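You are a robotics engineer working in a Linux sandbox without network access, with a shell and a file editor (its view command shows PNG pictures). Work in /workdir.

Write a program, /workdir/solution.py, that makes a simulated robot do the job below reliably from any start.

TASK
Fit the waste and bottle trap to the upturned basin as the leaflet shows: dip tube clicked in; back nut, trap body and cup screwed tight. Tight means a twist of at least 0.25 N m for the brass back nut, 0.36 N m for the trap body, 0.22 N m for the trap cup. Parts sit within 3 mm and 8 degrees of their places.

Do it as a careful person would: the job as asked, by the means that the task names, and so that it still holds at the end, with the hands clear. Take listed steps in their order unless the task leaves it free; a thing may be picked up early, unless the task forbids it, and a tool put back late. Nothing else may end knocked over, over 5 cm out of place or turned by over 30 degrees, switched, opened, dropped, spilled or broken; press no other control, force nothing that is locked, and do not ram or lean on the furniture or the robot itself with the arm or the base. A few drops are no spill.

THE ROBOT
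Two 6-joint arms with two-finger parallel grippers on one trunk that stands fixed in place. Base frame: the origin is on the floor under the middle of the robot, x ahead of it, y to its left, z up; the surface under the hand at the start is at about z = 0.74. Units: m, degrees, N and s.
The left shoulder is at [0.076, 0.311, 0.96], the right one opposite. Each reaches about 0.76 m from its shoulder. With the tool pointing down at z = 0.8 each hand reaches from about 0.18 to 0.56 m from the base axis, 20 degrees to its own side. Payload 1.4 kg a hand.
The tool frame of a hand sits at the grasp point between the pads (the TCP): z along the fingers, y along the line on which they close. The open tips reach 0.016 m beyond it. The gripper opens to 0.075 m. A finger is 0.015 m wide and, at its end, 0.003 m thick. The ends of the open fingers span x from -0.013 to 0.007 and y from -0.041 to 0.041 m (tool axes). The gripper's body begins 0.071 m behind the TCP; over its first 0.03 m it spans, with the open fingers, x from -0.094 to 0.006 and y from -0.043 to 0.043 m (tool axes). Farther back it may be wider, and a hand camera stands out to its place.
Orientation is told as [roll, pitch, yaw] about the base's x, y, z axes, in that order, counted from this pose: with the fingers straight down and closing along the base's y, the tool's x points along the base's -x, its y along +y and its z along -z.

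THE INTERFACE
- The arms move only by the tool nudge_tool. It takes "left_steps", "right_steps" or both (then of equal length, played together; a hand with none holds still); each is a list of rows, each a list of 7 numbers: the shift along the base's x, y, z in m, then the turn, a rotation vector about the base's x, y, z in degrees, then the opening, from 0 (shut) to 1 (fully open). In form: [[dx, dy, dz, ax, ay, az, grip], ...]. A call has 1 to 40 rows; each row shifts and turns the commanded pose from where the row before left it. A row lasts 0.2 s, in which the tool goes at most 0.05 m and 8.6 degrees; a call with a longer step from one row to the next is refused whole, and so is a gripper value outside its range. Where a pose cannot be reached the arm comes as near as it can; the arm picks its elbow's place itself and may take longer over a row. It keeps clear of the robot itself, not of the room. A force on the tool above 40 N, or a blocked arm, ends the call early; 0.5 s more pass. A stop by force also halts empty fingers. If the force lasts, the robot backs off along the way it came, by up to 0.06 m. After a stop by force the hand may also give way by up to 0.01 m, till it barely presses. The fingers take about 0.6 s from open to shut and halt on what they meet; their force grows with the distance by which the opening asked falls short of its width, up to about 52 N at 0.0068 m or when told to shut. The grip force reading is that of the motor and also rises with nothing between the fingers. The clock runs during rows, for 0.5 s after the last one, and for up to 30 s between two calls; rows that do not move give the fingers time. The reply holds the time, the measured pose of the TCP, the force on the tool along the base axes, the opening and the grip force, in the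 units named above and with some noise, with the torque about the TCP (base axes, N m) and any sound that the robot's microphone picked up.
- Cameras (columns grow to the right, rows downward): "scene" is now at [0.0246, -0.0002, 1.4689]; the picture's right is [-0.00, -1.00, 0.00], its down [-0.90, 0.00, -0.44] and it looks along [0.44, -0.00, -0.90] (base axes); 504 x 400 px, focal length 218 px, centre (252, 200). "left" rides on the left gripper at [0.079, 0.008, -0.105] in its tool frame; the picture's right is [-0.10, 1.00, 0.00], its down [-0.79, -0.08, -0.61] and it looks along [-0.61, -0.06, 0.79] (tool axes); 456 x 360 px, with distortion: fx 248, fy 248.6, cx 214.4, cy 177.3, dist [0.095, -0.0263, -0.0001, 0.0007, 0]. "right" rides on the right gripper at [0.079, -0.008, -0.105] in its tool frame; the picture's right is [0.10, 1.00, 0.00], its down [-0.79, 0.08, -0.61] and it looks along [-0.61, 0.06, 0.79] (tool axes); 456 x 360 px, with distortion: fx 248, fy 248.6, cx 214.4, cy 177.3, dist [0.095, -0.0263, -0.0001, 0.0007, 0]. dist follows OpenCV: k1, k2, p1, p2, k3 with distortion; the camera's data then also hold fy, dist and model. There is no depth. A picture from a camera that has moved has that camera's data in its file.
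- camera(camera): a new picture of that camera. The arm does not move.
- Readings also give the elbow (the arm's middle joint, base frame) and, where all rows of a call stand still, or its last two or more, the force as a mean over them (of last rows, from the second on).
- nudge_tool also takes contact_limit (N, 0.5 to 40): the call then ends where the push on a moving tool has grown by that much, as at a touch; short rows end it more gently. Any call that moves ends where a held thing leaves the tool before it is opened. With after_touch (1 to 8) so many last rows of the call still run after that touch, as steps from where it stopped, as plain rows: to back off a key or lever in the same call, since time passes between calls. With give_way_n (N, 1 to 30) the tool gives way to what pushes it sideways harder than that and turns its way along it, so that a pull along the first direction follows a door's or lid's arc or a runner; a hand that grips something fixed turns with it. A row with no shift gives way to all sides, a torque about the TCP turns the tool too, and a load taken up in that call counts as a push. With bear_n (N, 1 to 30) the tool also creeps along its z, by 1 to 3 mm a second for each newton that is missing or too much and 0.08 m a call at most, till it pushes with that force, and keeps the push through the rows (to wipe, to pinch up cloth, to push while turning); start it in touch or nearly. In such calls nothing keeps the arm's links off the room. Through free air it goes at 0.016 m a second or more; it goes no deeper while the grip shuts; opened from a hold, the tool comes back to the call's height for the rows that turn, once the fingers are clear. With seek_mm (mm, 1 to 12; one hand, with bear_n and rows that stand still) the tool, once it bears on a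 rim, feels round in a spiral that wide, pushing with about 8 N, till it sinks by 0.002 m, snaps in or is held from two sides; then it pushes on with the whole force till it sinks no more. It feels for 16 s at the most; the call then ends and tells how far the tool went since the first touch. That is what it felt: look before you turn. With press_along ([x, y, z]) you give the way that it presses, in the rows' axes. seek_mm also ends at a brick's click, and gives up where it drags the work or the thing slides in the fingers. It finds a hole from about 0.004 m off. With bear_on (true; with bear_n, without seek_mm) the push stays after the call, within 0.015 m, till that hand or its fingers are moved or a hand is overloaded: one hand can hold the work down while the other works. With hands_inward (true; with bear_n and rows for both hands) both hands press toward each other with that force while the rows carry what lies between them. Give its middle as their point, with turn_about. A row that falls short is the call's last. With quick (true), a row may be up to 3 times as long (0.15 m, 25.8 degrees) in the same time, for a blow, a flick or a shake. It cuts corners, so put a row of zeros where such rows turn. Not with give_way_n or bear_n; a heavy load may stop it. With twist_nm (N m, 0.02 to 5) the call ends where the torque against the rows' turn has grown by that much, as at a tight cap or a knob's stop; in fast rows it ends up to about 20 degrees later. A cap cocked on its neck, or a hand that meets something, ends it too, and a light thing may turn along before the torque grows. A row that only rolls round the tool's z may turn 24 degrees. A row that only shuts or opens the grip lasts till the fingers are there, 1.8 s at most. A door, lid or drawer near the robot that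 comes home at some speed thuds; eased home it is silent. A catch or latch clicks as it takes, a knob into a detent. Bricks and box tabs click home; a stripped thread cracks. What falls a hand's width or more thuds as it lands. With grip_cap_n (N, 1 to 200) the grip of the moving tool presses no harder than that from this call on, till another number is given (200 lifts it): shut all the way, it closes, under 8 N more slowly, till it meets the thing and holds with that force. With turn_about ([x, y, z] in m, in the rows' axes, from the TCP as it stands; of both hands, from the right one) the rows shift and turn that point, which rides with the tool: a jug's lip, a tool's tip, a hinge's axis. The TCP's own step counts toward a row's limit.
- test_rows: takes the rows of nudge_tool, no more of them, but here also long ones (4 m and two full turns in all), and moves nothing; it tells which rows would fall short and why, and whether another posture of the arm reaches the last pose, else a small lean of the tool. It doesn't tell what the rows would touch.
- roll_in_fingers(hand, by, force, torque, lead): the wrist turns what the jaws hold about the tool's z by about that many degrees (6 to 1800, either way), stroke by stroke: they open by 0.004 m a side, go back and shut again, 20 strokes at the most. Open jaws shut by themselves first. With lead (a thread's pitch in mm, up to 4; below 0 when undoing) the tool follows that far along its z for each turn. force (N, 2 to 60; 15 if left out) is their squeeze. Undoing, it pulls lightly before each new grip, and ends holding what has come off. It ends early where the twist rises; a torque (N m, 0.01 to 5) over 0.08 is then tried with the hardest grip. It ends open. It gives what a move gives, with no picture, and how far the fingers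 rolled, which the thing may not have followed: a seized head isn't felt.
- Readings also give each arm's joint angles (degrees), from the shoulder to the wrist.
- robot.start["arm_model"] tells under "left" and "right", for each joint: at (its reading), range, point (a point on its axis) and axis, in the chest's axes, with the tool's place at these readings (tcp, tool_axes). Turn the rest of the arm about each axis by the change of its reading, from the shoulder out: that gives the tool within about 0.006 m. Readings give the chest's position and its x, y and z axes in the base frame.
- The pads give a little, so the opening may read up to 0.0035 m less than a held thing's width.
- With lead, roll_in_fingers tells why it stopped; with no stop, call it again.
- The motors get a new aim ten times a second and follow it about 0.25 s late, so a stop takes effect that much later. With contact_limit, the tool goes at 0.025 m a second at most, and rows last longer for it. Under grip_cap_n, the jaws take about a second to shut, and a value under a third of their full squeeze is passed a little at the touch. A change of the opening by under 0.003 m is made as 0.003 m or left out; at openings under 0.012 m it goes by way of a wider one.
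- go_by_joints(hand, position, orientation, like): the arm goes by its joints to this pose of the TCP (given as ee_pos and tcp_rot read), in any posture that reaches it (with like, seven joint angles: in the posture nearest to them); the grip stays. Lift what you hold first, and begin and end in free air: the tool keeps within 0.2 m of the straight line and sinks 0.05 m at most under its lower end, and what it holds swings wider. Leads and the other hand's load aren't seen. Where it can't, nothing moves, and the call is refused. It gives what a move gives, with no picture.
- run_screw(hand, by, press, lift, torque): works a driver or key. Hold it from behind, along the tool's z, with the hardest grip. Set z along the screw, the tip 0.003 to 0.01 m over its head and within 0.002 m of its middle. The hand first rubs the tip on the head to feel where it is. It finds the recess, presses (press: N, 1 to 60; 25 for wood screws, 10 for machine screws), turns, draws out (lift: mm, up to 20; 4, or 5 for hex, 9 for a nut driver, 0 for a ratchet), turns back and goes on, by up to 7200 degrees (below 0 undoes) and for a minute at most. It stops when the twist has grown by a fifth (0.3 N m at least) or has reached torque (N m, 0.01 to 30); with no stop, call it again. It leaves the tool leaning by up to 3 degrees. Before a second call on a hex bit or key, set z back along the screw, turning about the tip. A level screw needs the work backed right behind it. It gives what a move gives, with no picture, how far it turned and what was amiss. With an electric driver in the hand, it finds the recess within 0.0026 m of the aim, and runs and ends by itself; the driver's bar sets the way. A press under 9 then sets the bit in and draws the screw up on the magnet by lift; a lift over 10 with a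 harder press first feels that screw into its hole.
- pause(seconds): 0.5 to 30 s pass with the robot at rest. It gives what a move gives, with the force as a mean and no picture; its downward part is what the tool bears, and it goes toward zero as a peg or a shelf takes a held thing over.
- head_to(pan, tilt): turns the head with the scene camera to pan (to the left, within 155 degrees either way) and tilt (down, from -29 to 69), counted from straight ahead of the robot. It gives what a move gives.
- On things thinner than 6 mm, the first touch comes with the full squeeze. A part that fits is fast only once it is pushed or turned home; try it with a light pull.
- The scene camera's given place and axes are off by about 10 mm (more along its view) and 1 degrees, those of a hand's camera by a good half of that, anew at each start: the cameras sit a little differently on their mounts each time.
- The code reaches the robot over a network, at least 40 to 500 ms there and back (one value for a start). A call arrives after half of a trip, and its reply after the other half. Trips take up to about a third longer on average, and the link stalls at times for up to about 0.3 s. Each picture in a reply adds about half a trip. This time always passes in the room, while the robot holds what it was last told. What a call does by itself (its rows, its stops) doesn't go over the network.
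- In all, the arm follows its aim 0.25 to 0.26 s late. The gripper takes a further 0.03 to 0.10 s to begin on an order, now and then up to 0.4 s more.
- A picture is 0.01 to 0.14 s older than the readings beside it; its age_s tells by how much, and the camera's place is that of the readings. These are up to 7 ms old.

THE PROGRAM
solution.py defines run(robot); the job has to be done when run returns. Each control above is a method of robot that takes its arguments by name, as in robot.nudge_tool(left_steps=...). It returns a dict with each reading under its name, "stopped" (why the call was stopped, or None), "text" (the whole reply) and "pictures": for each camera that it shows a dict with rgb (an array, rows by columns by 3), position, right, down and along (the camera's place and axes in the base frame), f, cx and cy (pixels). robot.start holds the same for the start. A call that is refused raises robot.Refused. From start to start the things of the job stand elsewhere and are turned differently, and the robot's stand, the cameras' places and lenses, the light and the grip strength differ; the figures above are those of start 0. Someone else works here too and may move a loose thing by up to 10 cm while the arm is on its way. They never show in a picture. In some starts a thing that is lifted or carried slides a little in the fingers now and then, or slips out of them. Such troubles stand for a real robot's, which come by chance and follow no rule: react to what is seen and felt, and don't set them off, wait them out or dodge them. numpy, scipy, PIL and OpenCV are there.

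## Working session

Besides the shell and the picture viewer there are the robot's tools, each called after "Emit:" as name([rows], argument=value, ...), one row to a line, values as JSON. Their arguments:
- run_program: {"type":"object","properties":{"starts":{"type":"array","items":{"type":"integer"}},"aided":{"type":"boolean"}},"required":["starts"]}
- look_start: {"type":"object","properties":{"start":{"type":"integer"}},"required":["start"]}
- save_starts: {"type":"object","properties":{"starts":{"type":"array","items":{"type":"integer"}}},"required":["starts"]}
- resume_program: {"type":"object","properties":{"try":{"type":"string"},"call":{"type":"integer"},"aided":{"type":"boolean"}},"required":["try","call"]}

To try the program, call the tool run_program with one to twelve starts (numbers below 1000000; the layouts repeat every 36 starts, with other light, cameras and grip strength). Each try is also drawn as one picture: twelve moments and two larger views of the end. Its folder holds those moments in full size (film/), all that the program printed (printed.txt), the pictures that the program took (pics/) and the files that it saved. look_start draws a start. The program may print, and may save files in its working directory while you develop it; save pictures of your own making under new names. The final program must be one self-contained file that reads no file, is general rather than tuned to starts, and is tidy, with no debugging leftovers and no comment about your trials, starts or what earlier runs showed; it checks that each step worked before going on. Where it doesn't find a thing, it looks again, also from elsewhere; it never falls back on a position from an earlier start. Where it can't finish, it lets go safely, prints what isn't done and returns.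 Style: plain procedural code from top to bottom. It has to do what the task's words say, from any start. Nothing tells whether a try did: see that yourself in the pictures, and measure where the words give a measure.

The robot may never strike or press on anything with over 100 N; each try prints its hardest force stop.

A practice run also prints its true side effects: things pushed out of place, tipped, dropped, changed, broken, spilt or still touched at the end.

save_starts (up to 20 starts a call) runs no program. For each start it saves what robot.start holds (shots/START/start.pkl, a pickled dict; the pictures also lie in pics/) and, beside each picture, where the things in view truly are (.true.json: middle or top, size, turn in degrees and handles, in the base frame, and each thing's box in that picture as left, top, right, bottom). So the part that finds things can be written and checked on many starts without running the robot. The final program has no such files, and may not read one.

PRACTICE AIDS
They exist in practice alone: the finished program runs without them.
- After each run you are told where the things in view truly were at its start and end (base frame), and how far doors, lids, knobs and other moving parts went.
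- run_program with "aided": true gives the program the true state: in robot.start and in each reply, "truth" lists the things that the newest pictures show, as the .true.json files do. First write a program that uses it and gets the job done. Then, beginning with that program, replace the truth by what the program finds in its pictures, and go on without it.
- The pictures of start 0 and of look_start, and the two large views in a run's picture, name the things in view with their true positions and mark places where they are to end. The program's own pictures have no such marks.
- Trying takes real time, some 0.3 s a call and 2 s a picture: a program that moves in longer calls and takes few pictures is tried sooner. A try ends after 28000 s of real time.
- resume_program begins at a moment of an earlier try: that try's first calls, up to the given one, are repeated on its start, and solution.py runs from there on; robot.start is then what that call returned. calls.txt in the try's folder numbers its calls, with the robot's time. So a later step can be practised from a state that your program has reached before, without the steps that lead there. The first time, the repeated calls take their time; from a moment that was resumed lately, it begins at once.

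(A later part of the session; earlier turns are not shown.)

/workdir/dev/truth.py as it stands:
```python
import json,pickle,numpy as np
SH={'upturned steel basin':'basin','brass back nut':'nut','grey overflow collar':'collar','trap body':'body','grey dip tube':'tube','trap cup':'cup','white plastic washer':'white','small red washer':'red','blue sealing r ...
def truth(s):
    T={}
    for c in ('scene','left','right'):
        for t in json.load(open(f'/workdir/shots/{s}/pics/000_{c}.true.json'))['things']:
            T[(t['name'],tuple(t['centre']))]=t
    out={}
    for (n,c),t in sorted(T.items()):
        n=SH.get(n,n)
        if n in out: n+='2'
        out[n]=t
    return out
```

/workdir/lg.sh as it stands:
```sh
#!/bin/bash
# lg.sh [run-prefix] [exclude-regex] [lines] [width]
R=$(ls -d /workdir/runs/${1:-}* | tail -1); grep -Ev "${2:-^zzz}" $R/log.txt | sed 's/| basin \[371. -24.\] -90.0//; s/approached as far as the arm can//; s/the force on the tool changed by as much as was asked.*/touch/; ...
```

```bash
cd /workdir; ./lg.sh "" "zzz" 10 260
```

```text
rms radial/side/z per try [1.43 0.58 3.62] [0.78 0.83 0.9 ] [0.72 0.82 1.  ] [0.77 1.03 0.51] [0.46 1.05 1.03] [1.09 0.9  0.81] max [2.1 2.  1.9]
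[[0.6, 1.2, 0.57, 1.01, 0.92, 1.15], [0.0, -0.88, -1.5, -0.51, -0.62, -0.36]]
44 131.7 s nudge_tool
```

```bash
cd /workdir; ls dev; wc -l dev/arm.py dev/vi.py dev/shapes.py dev/see.py dev/plan.py dev/e2.py dev/e3.py; cat lg.sh
```

```text
__pycache__
a1.py
a10.py
a11.py
a12.py
a13.py
a14.py
a15.py
a16.py
a2.py
a3.py
a4.py
a5.py
a6.py
a7.py
a8.py
a9.py
arm.py
b1.py
b2.py
b3.py
b4.py
b5.py
b6.py
b7.py
b8.py
body.pkl
cat.py
crop.py
dv.py
e1.py
e2.py
e3.py
ex.py
fits_blue.pkl
fits_collar.pkl
fits_cup.pkl
fits_nut.pkl
fits_red.pkl
fits_rubber.pkl
fits_waste.pkl
fits_white.pkl
kin.py
lib0.py
list.py
m0.png
m1.png
m2.png
mo.py
mont.py
mount0.pkl
mount2.pkl
mount5.pkl
mount9.pkl
obs.pkl
plan.py
see.py
shapes.py
show.py
stairs.pkl
state_blue.pkl
state_body.pkl
state_body2.pkl
state_nut.pkl
state_stood.pkl
state_tight.pkl
state_tube.pkl
trunk.pkl
truth.py
vi.py
x_stack.py
z.png
z2.png
z3.png
z_collar.png
z_rubber.png
  218 dev/arm.py
  189 dev/vi.py
   18 dev/shapes.py
   72 dev/see.py
  108 dev/plan.py
   91 dev/e2.py
   87 dev/e3.py
  783 total
#!/bin/bash
# lg.sh [run-prefix] [exclude-regex] [lines] [width]
R=$(ls -d /workdir/runs/${1:-}* | tail -1); grep -Ev "${2:-^zzz}" $R/log.txt | sed 's/| basin \[371. -24.\] -90.0//; s/approached as far as the arm can//; s/the force on the tool changed by as much as was asked.*/touch/; s/np.float64//g' | cut -c1-${4:-150} | head -${3:-50}; tail -1 $R/calls.txt | cut -c1-100; tail -3 $R/printed.txt | cut -c1-200
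```

```bash
cd /workdir; cat dev/arm.py; cat solution.py
```

```text
import numpy as np
import cv2
from scipy.optimize import least_squares
from scipy.spatial.transform import Rotation

UP = np.array([0.0, 0.0, 1.0])
TABLE = 0.74
SIDE = {'left': 1.0, 'right': -1.0}
OTHER = {'left': 'right', 'right': 'left'}
OPEN = 0.075
S = {}

# ---------------------------------------------------------------- arm model

DOWN_POSE = np.diag([-1.0, 1.0, -1.0])
UPPER, FORE, FORE_BEND, WRIST = 0.264, np.hypot(0.245, 0.06), np.arctan2(0.06, 0.245), 0.074
ROLL_TO_TCP = np.array([0.044, 0.0, 0.1663])
Q_LOW = np.radians([-148, -88, 24, -88, 2, -118])
Q_HIGH = np.radians([173, 118, 175, 88, 178, 118])
LAG = np.radians([[0.3, 1.25, 1.0, 0.8, 0.6, 0.8], [-0.3, -1.55, -0.95, -1.0, -0.6, -0.85]])
LEAST_MOVE = np.radians([0.5, 0.6, 0.7, 0.8, 0.7, 0.8])
ERROR_SCALE = np.r_[np.radians([0.7, 2.5, 2.5, 3, 1.5, 2]), [0.001] * 3, np.radians([1.5, 1, 1])]


def unit(v):
    return v / np.linalg.norm(v, axis=-1, keepdims=True).clip(1e-12)


def turn(v):
    return Rotation.from_rotvec(v).as_matrix()


def turn_of(R):
    return Rotation.from_matrix(R).as_rotvec()


def yawed(degrees):
    return turn(np.radians(np.asarray(degrees, float))[..., None] * UP)


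def tilted(heading, tilt):
    """Tool axes with the closing line level and the fingers leaning toward the heading."""
    return yawed(heading) @ turn(np.radians(np.asarray(tilt, float))[..., None] * [0, -1, 0]) @ DOWN_POSE


def wrap(degrees):
    return (degrees + 180) % 360 - 180


def bearing(hand, p):
    return np.degrees(np.arctan2(p[1] - 0.3 * SIDE[hand], p[0] - 0.06))


def forward(hand, q):
    """Tool pose from the joints: swing, shoulder, elbow, wrist pitch, wrist lean, roll."""
    swing, shoulder, elbow, wrist, lean, roll = np.moveaxis(q, -1, 0)
    fore, pitch = shoulder + elbow - np.pi / 2 - FORE_BEND, shoulder + elbow + wrist - np.pi
    out = 0.02 + UPPER * np.sin(shoulder) + FORE * np.cos(fore) - WRIST * np.sin(pitch)
    z = 0.96 + UPPER * np.cos(shoulder) - FORE * np.sin(fore) - WRIST * np.cos(pitch)
    centre = np.stack([0.06 + out * np.cos(swing), 0.3 * SIDE[hand] + out * np.sin(swing), z], -1)
    R = Rotation.from_euler('ZYX', np.stack([swing, pitch, np.pi / 2 - lean], -1)).as_matrix()
    R = R @ turn(-roll[..., None] * UP) @ DOWN_POSE
    return centre + R @ ROLL_TO_TCP, R


def inverse(hand, p, R):
    centre = p - R @ ROLL_TO_TCP - [0.06, 0.3 * SIDE[hand], 0.96]
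    swing = np.arctan2(centre[..., 1], centre[..., 0])
    M = turn(-swing[..., None] * UP) @ R @ DOWN_POSE
    pitch = np.arctan2(M[..., 0, 2], M[..., 2, 2])
    pitch = np.where(pitch > 2, pitch - 2 * np.pi, pitch)
    out = np.hypot(centre[..., 0], centre[..., 1]) - 0.02 + WRIST * np.sin(pitch)
    z = centre[..., 2] + WRIST * np.cos(pitch)
    bend = np.arccos(np.clip((out ** 2 + z ** 2 - UPPER ** 2 - FORE ** 2) / (2 * UPPER * FORE), -1, 1))
    shoulder = np.arctan2(out, z) - np.arctan2(FORE * np.sin(bend), UPPER + FORE * np.cos(bend))
    elbow = bend + FORE_BEND
    lean = np.pi / 2 + np.arcsin(np.clip(M[..., 1, 2], -1, 1))
    roll = -np.arctan2(M[..., 1, 0], M[..., 1, 1])
    return np.stack([swing, shoulder, elbow, pitch + np.pi - shoulder - elbow, lean, roll], -1)


def margin(q):
    return np.degrees(np.minimum(q - Q_LOW, Q_HIGH - q).min(-1))


def joint_error(q, errors):
    """What the joints truly differ from their readings: zero offsets and sag under the arm's weight."""
    d = np.zeros_like(q) + errors[:6]
    d[..., 1] += errors[9] * np.sin(q[..., 1])
    d[..., 2] += errors[10] * np.sin(q[..., 1] + q[..., 2] - FORE_BEND)
    d[..., 3] += errors[11] * np.sin(q[..., 1] + q[..., 2] + q[..., 3]) * np.sin(q[..., 4])
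    return d


def true_pose(hand, q, errors=None):
    errors = S['errors'][hand] if errors is None else errors
    p, R = forward(hand, q + joint_error(q, errors))
    return p + R @ errors[6:9], R


def solve(hand, p, R):
    """Joint readings at which the tool truly has this pose."""
    errors = S['errors'][hand]
    q = inverse(hand, p - R @ errors[6:9], R)
    return q - joint_error(q - joint_error(q, errors), errors)


def read_pose(hand):
    R = Rotation.from_euler('xyz', S['reply'][hand + '_tcp_rot'], degrees=True).as_matrix() @ DOWN_POSE
    return np.array(S['reply'][hand + '_ee_pos'], float), R


def joints(hand):
    return inverse(hand, *read_pose(hand))


def pose(hand):
    return true_pose(hand, joints(hand))


def width(hand):
    return S['reply'][hand + '_grip_width']


# ---------------------------------------------------------------- moving

def send(hand, aims, rest=3, **options):
    """Play joint aims as rows of the tool. Returns False if the arm was stopped or fell short."""
    rows, (p0, R0) = [], forward(hand, S['aim'][hand])
    for aim in aims:
        p, R = forward(hand, aim)
        step = np.r_[p - p0, np.degrees(turn_of(R @ R0.T))]
        n = int(max(np.linalg.norm(step[:3]) / 0.049, np.linalg.norm(step[3:]) / 8.5)) + 1
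        rows += [[*(step / n).tolist(), S['grip'][hand]]] * n
        p0, R0 = p, R
        S['aim'][hand] = aim
    rows += [[0, 0, 0, 0, 0, 0, S['grip'][hand]]] * rest
    for first in range(0, len(rows), 40):
        reply = S['reply'] = S['robot'].nudge_tool(**{hand + '_steps': rows[first:first + 40]}, **options)
        note(reply)
        if reply['stopped'] or 'as far as the arm can' in reply['text']:
            S['aim'][hand] = joints(hand)
            return False
    return True


def follow(hand, qs, free=True, **options):
    """Go through joint postures, leading each joint by its friction lag. In free air the lags are learnt anew."""
    last, lag = joints(hand), S['lag'][hand]
    lead, run, aims = S['aim'][hand] - last, np.zeros(6), []
    for q in qs:
        step = np.where(abs(q - last) > np.radians(0.04), q - last, 0)
        run = np.where(step * run < 0, step, run + step)
        lead = np.where(run > 0, lag[0], np.where(run < 0, lag[1], lead))
        last = last + step
        aims.append(q + lead)
    done = send(hand, aims, **options)
    if done and free:
        miss = (qs[-1] - joints(hand)).clip(-0.012, 0.012) * (abs(run) > np.radians(0.45))
        lag += miss * np.where([run > 0, run < 0], 0.8, 0.3)
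        lag[:] = lag.clip(LAG - LAG[0], LAG + LAG[0])
    return done


def stroke(hand, p, R, height=0.01, through=0.0, **options):
    """Rise, then come down to a pose with every joint under way, so that none sticks; go on through it if asked."""
    q = solve(hand, p, R)
    rise = solve(hand, p + UP * height, R) - q
    rise = np.where(rise > np.radians(0.1), 1, -1) * np.maximum(abs(rise), LEAST_MOVE)
    qs = q + np.array([1, 1, 1, 0.8, 0.6, 0.4, 0.2, 0])[:, None] * rise
    if through:
        qs = np.vstack([qs, solve(hand, *line(p, R, p - UP * through, R, 0.0025))])
    return follow(hand, qs, free=not through, **options)


def line(p0, R0, p1, R1, step=0.03):
    v = turn_of(R1 @ R0.T)
    n = int(max(np.linalg.norm(p1 - p0) / step, np.degrees(np.linalg.norm(v)) / 6)) + 1
    u = np.arange(1, n + 1)[:, None] / n
    return p0 + u * (p1 - p0), turn(u * v) @ R0


def go(hand, p, R, step=0.03, **options):
    return follow(hand, solve(hand, *line(*pose(hand), p, R, step)), **options)


def settle(hand, p, R, within=(0.0008, 0.0015), tries=5):
    for _ in range(tries):
        miss = pose(hand)[0] - p
        if np.hypot(*miss[:2]) < within[0] and abs(miss[2]) < within[1]:
            return
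        go(hand, p, R)


def set_grip(hand, opening, rows=4, **options):
    S['grip'][hand] = float(np.clip(opening / OPEN, 0, 1))
    return send(hand, [], rest=rows, **options)


def swing_to(hand, q):
    q0 = joints(hand)
    n = int(np.degrees(abs(q - q0).max()) / 7) + 1
    return follow(hand, q0 + (q - q0) * np.arange(1, n + 1)[:, None] / n)


def park(hand):
    swing_to(hand, np.radians([65 * SIDE[hand], -10, 100, 80, 90, 0]))


# dev-only
def say(*a):
    with open('log.txt', 'a') as f:
        print(*a, file=f)
STD = ('stops so far', 't:', 'left_', 'right_', 'chest', 'head pan', 'left joints', 'right joints')
def note(r):
    x = ' | '.join(l for l in r['text'].split('\n') if l and not l.startswith(STD))
    if x not in ('', 'done', 'ok'): say('   !! t%.0f' % r['t'], x[:300])
np.set_printoptions(precision=4, suppress=True, linewidth=170)
import sys; sys.path.insert(0,'/workdir/dev')
from e3 import *
def run(robot):
    begin(robot); S['busy']='right'; rng=np.random.default_rng(0); h='left'; res={}
    for c,t,a in (([0.42,0.05,0.97],20,0),([0.5,0.0,0.92],35,0),([0.33,0.3,0.86],10,60)):
        c=np.array(c); R=tilted(bearing(h,c)+a,t); move_to(h,c+UP*0.02,R)
        for k,n,rest in ((1,5,3),(1,1,3),(2,2,3),(2,6,3),(4,3,3),(4,10,3),(2,2,1)):
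            e=[]; l=[]
            for i in range(6):
                p=c+rng.uniform(-0.002,0.002,3)*[1,1,0.3]; q=solve(h,p,R); rise=solve(h,c+UP*0.01,R)-solve(h,c,R); rise=np.where(rise>np.radians(0.1),1,-1)*np.maximum(abs(rise),LEAST_MOVE*k)
                up=np.where(rise>0,LAG[0],LAG[1]); dn=np.where(rise>0,LAG[1],LAG[0])
                send(h,[q+rise+up]*3+[q+rise*u+dn for u in np.linspace(1,0,n+1)[1:]],rest=rest); e.append((pose(h)[0]-p)*1e3@yawed(bearing(h,c))); l.append(np.degrees(joints(h)-q)*-np.sign(rise))
            res.setdefault((k,n,rest),[]).append((np.std(e,0,ddof=1),np.mean(l,0)))
    for k,v in res.items(): say(k,np.sqrt(np.mean([x[0]**2 for x in v],0)).round(2),'over',*[x[1].round(1) for x in v])
```

```bash
cd /workdir; cat dev/vi.py dev/shapes.py dev/see.py
```

```text
from arm import *
def make_view(pic):
    rgb=pic['rgb'].astype(np.float32)
    soft=cv2.GaussianBlur(np.sqrt(rgb+8)*16,(0,0),0.8)
    gx=cv2.Sobel(soft,cv2.CV_32F,1,0,scale=1/8); gy=cv2.Sobel(soft,cv2.CV_32F,0,1,scale=1/8)
    xx,yy,xy=(gx*gx).mean(2),(gy*gy).mean(2),(gx*gy).mean(2)
    tint=np.log(cv2.GaussianBlur(rgb,(0,0),1.0)+4)
    return dict(rgb=rgb,gx=gx,gy=gy,flow=np.dstack([xx-yy,2*xy])/(xx+yy+4)[...,None],
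        warm=tint[...,0]-tint[...,1],cool=tint[...,2]-tint[...,1],light=tint.mean(2),
        eye=np.array(pic['position'],float),axes=Rotation.from_matrix(np.array([pic['right'],pic['down'],pic['along']])).as_matrix(),
        f=np.array([pic['f'],pic.get('fy',pic['f'])]),c=np.array([pic['cx'],pic['cy']]),k=np.array(pic.get('dist',[0,0]))[:2],
        free=np.pad(np.ones((rgb.shape[0]-6,rgb.shape[1]-6),np.float32),3))
def project(view,X):
    v=(X-view['eye'])@view['axes'].T
    u=v[...,:2]/v[...,2:].clip(0.005); r2=(u*u).sum(-1,keepdims=True).clip(0,2.5)
    return u*(1+view['k'][0]*r2+view['k'][1]*r2*r2)*view['f']+view['c']
def ray(view,px):
    d=(np.asarray(px,float)-view['c'])/view['f']; u=d
    for _ in range(6):
        r2=(u*u).sum(-1,keepdims=True); u=d/(1+view['k'][0]*r2+view['k'][1]*r2*r2)
    return np.concatenate([u,np.ones_like(u[...,:1])],-1)@view['axes']
def on_level(view,px,z):
    d=ray(view,px); return view['eye']+d*(z-view['eye'][2])/d[...,2:]
def sample(img,px,how=cv2.INTER_LINEAR):
    flat=px.reshape(-1,2).astype(np.float32); n=len(flat)
    grid=np.pad(flat,((0,-n%1024+1024*(n==0)),(0,0))).reshape(-1,1024,2)
    out=cv2.remap(img,grid,None,how)
    return out.reshape((-1,)+img.shape[2:])[:n].reshape(px.shape[:-1]+img.shape[2:])
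def solid(profile,origin=(0,0,0),axes=np.eye(3),hexagon=False,smooth=(),oval=(1,1)):
    """profile: (radius, height) corners in mm, anticlockwise"""
    P=np.array(profile,float); z0=P[:,1].min()-2
    cut=np.zeros((int((P[:,1].max()-z0+2)*4),int(P[:,0].max()*4)+8),np.uint8)
    cv2.fillPoly(cut,[np.round((P-[0,z0])*64).astype(np.int32)],1,shift=4)
    cut=cv2.erode(cut,np.ones((3,3),np.uint8))
    air=np.ones((int(np.ptp(P[:,1]))*2+201,int(P[:,0].max())*2+101),np.uint8)
    cv2.fillPoly(air,[np.round((P-[0,z0-48])*32).astype(np.int32)],0,shift=4)
    air=(cv2.distanceTransform(air,cv2.DIST_L2,5)-cv2.distanceTransform(1-air,cv2.DIST_L2,5))/2000
    return dict(P=P/1000,cut=cut,z0=z0/1000,origin=np.array(origin)/1000,axes=np.array(axes,float),hexagon=hexagon,smooth=smooth,air=air,oval=np.r_[oval,1])
def hex_stretch(s,angle,r):
    if not s['hexagon']: return np.ones_like(angle)
    return np.where(r>0.0245,1/np.cos((angle+np.pi/6)%(np.pi/3)-np.pi/6),1)
def inside(shape,c,A,X):
    hit=np.zeros(X.shape[:-1],bool)
    for s in shape:
        L=((X-c)@A-s['origin'])@s['axes']/s['oval']; r=np.hypot(L[...,0],L[...,1])
        if s['hexagon']: r=np.maximum(r/hex_stretch(s,np.arctan2(L[...,1],L[...,0]),r),np.minimum(r,0.0245))
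        i=np.round((L[...,2]-s['z0'])*4000).astype(int).clip(0,s['cut'].shape[0]-1); j=np.round(r*4000).astype(int).clip(0,s['cut'].shape[1]-1)
        hit|=s['cut'][i,j]>0
    return hit
def outline(shape,c,A,eye,others=(),gap=0.003):
    """visible edge points: place, tangent, outward direction (zero on creases), label"""
    X=[];T=[];O=[];I=[]
    for k,s in enumerate(shape):
        B=A@s['axes']; o=c+A@s['origin']; e=(eye-o)@B; P=s['P']
        side=np.roll(P,-1,0)-P; face=unit(np.c_[side[:,1],-side[:,0]])
        for i,(r,z) in enumerate(P):
            parts=[]
            if r>0:
                a=(np.arange(int(2*np.pi*r/gap))+0.5)*2*np.pi/int(2*np.pi*r/gap)
                g=hex_stretch(s,a,r); x=np.c_[r*g*np.cos(a),r*g*np.sin(a),a*0+z]
                if s['hexagon'] and r>0.0245: a=np.round(a/(np.pi/3))*np.pi/3
                n0,n1=[np.c_[f[0]*np.cos(a),f[0]*np.sin(a),a*0+f[1]] for f in (face[i-1],face[i])]
                f0,f1=((n0*(e-x)).sum(1)>0),((n1*(e-x)).sum(1)>0)
                convex=face[i-1,0]*face[i,1]-face[i-1,1]*face[i,0]>0
                keep=(f0^f1)&convex if i in s['smooth'] else (f0|f1) if convex else (f0&f1)
                parts.append((x[keep],np.c_[-np.sin(a),np.cos(a),a*0][keep],((n0+n1)*(f0^f1)[:,None])[keep],a[keep]*0))
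            if face[i,0]>0.05 and not s['hexagon']:
                cos=(face[i,0]*r+face[i,1]*(z-e[2]))/(face[i,0]*np.hypot(e[0],e[1])+1e-9)
                n=int(np.linalg.norm(side[i])/gap+0.5)
                if abs(cos)<1 and n:
                    u=(np.arange(n)+0.5)/n; rz=P[i]+u[:,None]*side[i]
                    for a in np.arctan2(e[1],e[0])+np.arccos(cos)*np.array([-1,1]):
                        m=np.array([[np.cos(a),np.sin(a),0],[0,0,1]])
                        parts.append((rz@m,np.tile(unit(side[i])@m,(n,1)),np.tile(face[i]@m,(n,1)),u))
            for x,t,n,u in parts:
                X.append(x*s['oval']@B.T+o);T.append(t*s['oval']@B.T);O.append(n@B.T);I.append(np.c_[u*0+k,u*0+i,u])
    X,T,O,I=map(np.concatenate,(X,T,O,I))
    way=X[:,None]+unit(eye-X)[:,None]*np.r_[np.arange(0.0005,0.02,0.001),np.arange(0.02,0.09,0.002)][:,None]
    hidden=inside(shape,c,A,way).any(1)
    for sh,c2,A2 in others: hidden|=inside(sh,c2,A2,way).any(1)
    return X[~hidden],T[~hidden],O[~hidden],I[~hidden]
def flatten(view,X,T,O):
    px=project(view,X); t=unit(project(view,X+T*1e-4)-px); n=np.stack([t[...,1],-t[...,0]],-1)
    s=((project(view,X+O*1e-4)-px)*n).sum(-1)
    return px,n*np.where(s<0,-1,1)[...,None]
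def find_edges(view,px,n,reach):
    steps=np.arange(-reach-0.5,reach+0.51,0.5); pts=px[:,None]+steps[:,None]*n[:,None]
    gx,gy=sample(view['gx'],pts,cv2.INTER_CUBIC),sample(view['gy'],pts,cv2.INTER_CUBIC)
    nx,ny=n[:,0,None,None],n[:,1,None,None]
    along=np.sqrt(((gx*nx+gy*ny)**2).mean(2)); across=np.sqrt(((gy*nx-gx*ny)**2).mean(2))
    mid=along[:,1:-1]; peak=(mid>=along[:,:-2])&(mid>along[:,2:])
    power=(mid-1.2*across[:,1:-1]).clip(0)*peak
    best=(np.sqrt(power)*np.exp(-0.5*(steps[1:-1]/reach)**2)).argmax(1); k=np.arange(len(px))
    a,b,c=along[k,best],along[k,best+1],along[k,best+2]
    p=power[k,best]
    return steps[best+1]+0.25*((a-c)/(a-2*b+c-1e-6)).clip(-1,1),p*p/(p*p+4)*(sample(view['free'],px)>0.99)
def slopes(view,X,n,c):
    px=project(view,X); G=np.stack([((project(view,X+d*1e-5)-px)*n).sum(1)*1e5 for d in np.eye(3)],1)
    return np.c_[G,np.cross(X-c,G)]
def refine(view,shape,c,A,loose,others=(),reaches=(4,3,2,1.5,1.5),prior=None):
    """Fit the outline to the picture's edges. loose: expected error of place (m) and turn (degrees)."""
    c0,A0=prior or (c,A); W=np.diag(1/np.r_[np.broadcast_to(loose[0],3),np.radians(np.broadcast_to(loose[1],3))]**2)
    for reach in reaches:
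        X,T,O,I=outline(shape,c,A,view['eye'],others); px,n=flatten(view,X,T,O)
        off,sure=find_edges(view,px,n,reach); J=slopes(view,X,n,c)
        sure=sure*np.where(O.any(1),1,0.6); away=np.r_[c-c0,turn_of(A@A0.T)]; d=np.zeros(6)
        for _ in range(6):
            w=sure/(1+((off-J@d)/(0.3*reach))**2)**2
            H=J.T@(J*w[:,None])+W; d=np.linalg.solve(H,J.T@(w*off)-W@away)
        c=c+d[:3];A=turn(d[3:])@A
    seen=sample(view['free'],px)>0.99
    full=np.where(O.any(1),1,0.6)*seen
    return dict(c=c,A=A,fit=(sure*(abs(off-J@d)<0.8)).sum()/(full.sum()+3),seen=seen.mean() if len(seen) else 0,cov=np.linalg.inv(H),dbg=(X,px,n,off-J@d,w,I,J))
def edge_score(view,px,n):
    f=sample(view['flow'],px); return f[...,0]*(n[...,0]**2-n[...,1]**2)+f[...,1]*2*n[...,0]*n[...,1]
FINGER=np.array([(-38.6,0,-30.6),(-18.9,0,0),(-5.9,0,14.8),(-2.4,0,15.6),(6,1.5,19.3),(7.4,6.3,-14.1),(8.7,12.6,-32.9),(10.3,19.5,-54),(14.5,16.7,-64.5)])/1000
def nominal_mount(h):
    s=SIDE[h]
    return np.array([0.079,0.008*s,-0.105]),Rotation.from_matrix([[-0.1*s,0.995,0],[-0.787,-0.079*s,-0.612],[-0.609,-0.061*s,0.791]]).as_matrix()
def finger_edges(width):
    X=[];T=[]
    for s in (1,-1):
        P=(FINGER+[0,width/2,0])*[1,s,1]
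        for a,b in zip(P,P[1:]):
            n=max(2,int(np.linalg.norm(b-a)/0.002))
            X.append(a+(b-a)*(np.arange(n)[:,None]+0.5)/n); T.append(np.tile(unit(b-a),(n,1)))
    return np.concatenate(X),np.concatenate(T)
def calibrate(h,pics,width=0.075):
    eye,axes=nominal_mount(h); views=[dict(make_view(p),eye=eye,axes=axes) for p in pics]
    X,T=finger_edges(width); g=np.arange(-18,18.1,1.2)/1000; G=np.stack(np.meshgrid(g,g,g),-1).reshape(-1,3)
    px=project(views[0],X[::3]+G[:,None]); n=flatten(views[0],X,T,T*0)[1][::3]
    both=dict(flow=cv2.GaussianBlur(sum(v['flow'] for v in views),(0,0),0.8))
    c=G[edge_score(both,px,n).mean(1).argmax()]; A=np.eye(3); W=np.diag(1/np.r_[[0.006]*3,[0.008]*3]**2)
    for reach in (3,3,2,2,1.5,1.5):
        Y=X@A.T+c; px,n=flatten(views[0],Y,T@A.T,T*0); J=np.tile(slopes(views[0],Y,n,c),(len(views),1))
        off,sure=map(np.concatenate,zip(*[find_edges(v,px,n,reach) for v in views]))
        w=sure/(1+(off/(0.4*reach))**2)**2*3/len(views)
        d=np.linalg.solve(J.T@(J*w[:,None])+W,J.T@(w*off)-W@np.r_[c,turn_of(A)]); c=c+d[:3];A=turn(d[3:])@A
    return (eye-c)@A,axes@A,(sure*(abs(off)<0.8)).mean()
def mount_view(view,mount,p,R,width):
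    view=dict(view,eye=p+R@mount[0],axes=mount[1]@R.T); free=view['free'].copy()
    for s in (1,-1):
        P=(np.vstack([FINGER,[(-0.06,0,-0.055),(0.014,0.02,-0.07),(-0.02,0.03,-0.07)]])+[0,width/2,0])*[1,s,1]
        cv2.fillPoly(free,[np.round(project(view,np.roll(P[[0,1,2,3,4,5,6,7,8,10,11,9]],0,0)@R.T+p)).astype(np.int32)],0)
    cv2.fillPoly(free,[np.round(project(view,np.array([(0.008,-0.09,-0.066),(0.008,0,-0.066),(0.008,0.09,-0.066),(0.008,0.09,-0.12),(0.008,0,-0.16),(0.008,-0.09,-0.12)])@R.T+p)).astype(np.int32)],0)
    view['free']=cv2.erode(free,np.ones((5,5),np.uint8))
    return view
def slope_map(img,scale):
    img=cv2.GaussianBlur(img,(0,0),1.2)
    g=np.dstack([cv2.Sobel(img,cv2.CV_32F,1,0,scale=1/8),cv2.Sobel(img,cv2.CV_32F,0,1,scale=1/8)])
    return g/np.sqrt((g*g).sum(2,keepdims=True)+scale**2)
def search(view,shape,c,turns,span,depths=(0.9,0.95,1,1.05,1.1),cue=None,others=(),keep=4):
    """Slide the outline over the picture; returns the best poses as (score, c, A)."""
    maps=np.dstack([cv2.GaussianBlur(view['flow'],(0,0),1.0)*1.4,slope_map(cue,0.02) if cue is not None else view['flow']*0])*view['free'][...,None]
    maps=np.dstack([maps,view['free']])
    m=int(span*view['f'][0]/np.linalg.norm(c-view['eye']))+1; pad=m+200
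    maps=np.pad(maps,((pad,pad),(pad,pad),(0,0))); found=[]
    for A in turns:
        X,T,O,I=outline(shape,c,A,view['eye'],others); k=max(1,len(X)//130); X,T,O=X[::k],T[::k],O[::k]
        edge=O.any(1)
        for depth in depths:
            c1=view['eye']+(c-view['eye'])*depth
            px,n=flatten(view,X+c1-c,T,O); w=np.where(edge,1,0.5)
            weights=np.c_[(n[:,0]**2-n[:,1]**2)*w,2*n[:,0]*n[:,1]*w,-n*edge[:,None],0.15*w].astype(np.float32)
            score=np.zeros((2*m+1,2*m+1),np.float32)
            for (x,y),v in zip(np.round(px).astype(int)+pad,weights):
                if m<=x<maps.shape[1]-m and m<=y<maps.shape[0]-m: score+=maps[y-m:y+m+1,x-m:x+m+1]@(v*[1,1,1,1,-1]).astype(np.float32)
            y,x=np.unravel_index(score.argmax(),score.shape)
            d=unit(ray(view,project(view,c1)+[x-m,y-m])); d0=unit(c1-view['eye'])
            found.append((score.max()/w.sum()+0.15,view['eye']+d*np.linalg.norm(c1-view['eye']),turn(np.cross(d0,d)*0.5)@A))
    found.sort(key=lambda f:-f[0]); best=[]
    for f in found:
        if len(best)<keep and all(np.linalg.norm(project(view,f[1])-project(view,b[1]))>4 or np.linalg.norm(turn_of(f[2]@b[2].T))>0.3 for b in best): best.append(f)
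    return best

def recolour(view,cue):
    """The same view with edges taken from a tint picture."""
    gx,gy=(cv2.Sobel(cue,cv2.CV_32F,*d,scale=12)[...,None].repeat(3,2) for d in((1,0),(0,1)))
    xx,yy,xy=gx[...,0]**2,gy[...,0]**2,(gx*gy)[...,0]
    return dict(view,gx=gx,gy=gy,flow=np.dstack([xx-yy,2*xy])/(xx+yy+4)[...,None])

def distance(shape,c,A,X):
    """Distance of points from a shape, exact up to 5 cm."""
    gap=np.full(X.shape[:-1],0.05)
    for s in shape:
        L=((X-c)@A-s['origin'])@s['axes']; r=np.hypot(L[...,0],L[...,1])
        i=((L[...,2]-s['z0']+0.04825)*2000).astype(int).clip(0,s['air'].shape[0]-1); j=(r*2000+0.5).astype(int).clip(0,s['air'].shape[1]-1)
        gap=np.minimum(gap,s['air'][i,j])
    return gap
from vi import *
ALONG_X=[[0,0,1],[0,1,0],[-1,0,0]]
def ring(r0,r1,z0,z1): return [(r0,z0),(r1,z0),(r1,z1),(r0,z1)]
def torus(R,r): return dict(profile=[(R+r*np.sin(a),r-r*np.cos(a)) for a in np.arange(12)*np.pi/6+np.pi/12],smooth=range(12))
PROF=dict(
 rubber=[dict(profile=ring(24,29.5,0.7,5.3))],
 white=[dict(profile=ring(24,29.5,0.6,2.4))],
 red=[dict(profile=ring(14,20,0.6,2.4))],
 blue=[torus(28,2)],
 collar=[dict(profile=ring(24,29,0.5,19.5)),dict(profile=ring(7.2,9.2,28,51.5),origin=(0,0,10),axes=ALONG_X)],
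 nut=[dict(profile=ring(23.7,29.5,0,1.8)),dict(profile=ring(23.7,26.5,1,11),hexagon=True)],
 tube=[dict(profile=ring(14.3,16.1,0.3,79.7))],
 cup=[dict(profile=[(26,0),(30,0),(30,37.5),(25.2,46),(0,46),(0,43),(26,43)])],
 body=[dict(profile=[(21.2,0),(26.9,0),(26.9,15),(23.8,15),(23.8,18.5),(29.1,22.5),(29.1,57.5),(26,57.5),(26,70),(22.1,70)]),dict(profile=[(14,26),(16.6,26),(16.6,39.7),(17.5,39.7),(17.5,58),(14,58)],origin=(0,0,39),axes=ALONG_X)],
 waste=[dict(profile=[(11.5,-62),(22.4,-62),(22.4,-28),(22.6,-28),(22.6,-16),(19.6,-15.5),(19.6,-2.7),(13,-2.7),(13,0),(11.5,0)])],
 basin=[dict(profile=[(0,-132),(132,-132),(132,-130),(124,-130),(120,-112),(110,-90),(95,-76),(70,-67),(40,-63),(0,-62)],smooth=(4,5,6,7,8))],
)
def build(n): return [solid(**k) for k in PROF[n]]
from shapes import *
SHAPE={n:build(n) for n in PROF}
LEVEL=dict(rubber=0.754,white=0.754,red=0.754,blue=0.754,collar=TABLE,nut=TABLE,cup=TABLE,waste=0.872)
def kind(key): return key.split()[-1]
def begin(robot):
    S.update(robot=robot,reply=robot.start,aim={},grip={},errors={},mount={},given={},sightings=[],places={},things={},held={},npic=0,lag={hand:LAG.copy() for hand in SIDE})
    for hand in SIDE:
        S['errors'][hand]=np.zeros(12); S['aim'][hand]=joints(hand); S['grip'][hand]=1.0
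        picture=robot.start['pictures'][hand]; view=make_view(picture); p,R=read_pose(hand)
        S['given'][hand]=((view['eye']-p)@R,view['axes']@R)
        S['mount'][hand]=calibrate(hand,[picture])
def look(hand,tag=''):
    reply=S['robot'].camera(camera=hand); view=make_view(reply['pictures'][hand])
    eye,axes=S['given'][hand]; R=view['axes'].T@axes
    view['q']=inverse(hand,view['eye']-R@eye,R); view['hand']=hand
    view['p'],view['R']=true_pose(hand,view['q'])
    view=mount_view(view,S['mount'][hand],view['p'],view['R'],width(hand))
    keep_picture(view,reply,tag)
    return view
def cue_of(view,name):
    if name=='waste': return None
    if name=='blue': return view['cool']-view['warm']
    return -view['warm'] if name in('rubber','white') else view['warm']
def locate(view,name,c,turns,span=0.025,loose=(0.02,8),others=(),depths=(0.9,0.95,1,1.05,1.1),shape=None):
    cue=cue_of(view,name); shape=shape or SHAPE[name]
    if name in('red','blue'): view=recolour(view,cue)
    fits=[dict(refine(view,shape,c1,A1,loose,others),score=score) for score,c1,A1 in search(view,shape,c,turns,span,depths,cue,others)]
    fit=max(fits,key=lambda f:f['fit']+0.5*f['score'])
    show_fit(view,name,fit)
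    return fit
def record(view,key,level,fit,trust=1.0):
    """Keep a sighting of an upright thing at a known height, and learn the arms' errors from all of them."""
    S['sightings'].append((view['hand'],view['q'],(fit['c']-view['p'])@view['R'],fit['A'][:,2]@view['R'],key,level,trust))
    S['places'].setdefault(key,np.r_[fit['c'][:2],level])
    keys=list(S['places']); groups=[]
    for hand in SIDE:
        rows=[s[1:] for s in S['sightings'] if s[0]==hand]
        groups.append([np.array(v) for v in zip(*[(q,x,z,keys.index(k),h,t) for q,x,z,k,h,t in rows])])
    def misfit(u):
        anchors,out=[u[:24]],[np.zeros(0)]
        for i,(hand,group) in enumerate(zip(SIDE,groups)):
            home=np.radians([-15*SIDE[hand],15,110,55,90,0])
            anchors.append((true_pose(hand,home,u[12*i:12*i+12]*ERROR_SCALE)[0]-forward(hand,home)[0])/0.004)
            if group:
                q,x,z,index,levels,trusts=group; p,R=true_pose(hand,q,u[12*i:12*i+12]*ERROR_SCALE)
                off=(p+np.einsum('nij,nj->ni',R,x))*1000-np.c_[u[24:].reshape(-1,2)[index],levels*1000]
                out.append((np.c_[off,np.degrees(np.einsum('nij,nj->ni',R,z)[:,:2])*2]*trusts[:,None]).ravel())
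        out=np.concatenate(out)
        return np.concatenate(anchors+[out/(1+(out/2.5)**2)**0.25])
    u=np.concatenate([S['errors'][hand]/ERROR_SCALE for hand in SIDE]+[S['places'][k][:2]*1000 for k in keys])
    u=least_squares(misfit,u,max_nfev=8).x
    for i,hand in enumerate(SIDE): S['errors'][hand]=u[12*i:12*i+12]*ERROR_SCALE
    for i,k in enumerate(keys): S['places'][k]=np.r_[u[24+2*i:26+2*i]/1000,S['places'][k][2]]
    return S['places'][key]
# dev-only
import pickle
from truth import SH
def keep_picture(view,reply,tag):
    S['npic']+=1; view['n']=S['npic']; view['tag']=tag
    if 'truth' in reply: S['truth']=reply['truth']
    pickle.dump(dict(pic=reply['pictures'][view['hand']],truth=reply.get('truth'),tag=tag,mount=S['mount'][view['hand']],width=width(view['hand']),**{k:view[k] for k in('p','R','q','hand')}),open('v%03d.pkl'%S['npic'],'wb'))
def show_fit(view,name,fit):
    X,px,n,res,w,I,J=fit['dbg']
    with open('fits.pkl','ab') as f: pickle.dump((view['n'],name,fit['c'],fit['A'],fit['fit'],px,w),f)
def T(name,near=None):
    c=[t for t in S['reply'].get('truth',S.get('truth',[])) if SH.get(t['name'])==name]
    if near is not None: c.sort(key=lambda t:np.linalg.norm(np.array(t['centre'])-near))
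    return c[0] if c else None
def C(name,near=None): return np.array(T(name,near)['centre'])
def st(h,tag='',*names):
    r=S['reply']; p,R=pose(h)
    say(tag,'t%.0f'%r['t'],np.round(p*1e3,1),'F',r[h+'_contact_force'],'T',r[h+'_wrist_torque'],'w',r[h+'_grip_width'],r[h+'_grip_force'],*[(n,t['centre'],t['yaw'],t['tilt'],t['size'] if n in('rubber','blue') else '') for n in names for t in [T(n,p)] if t])
```

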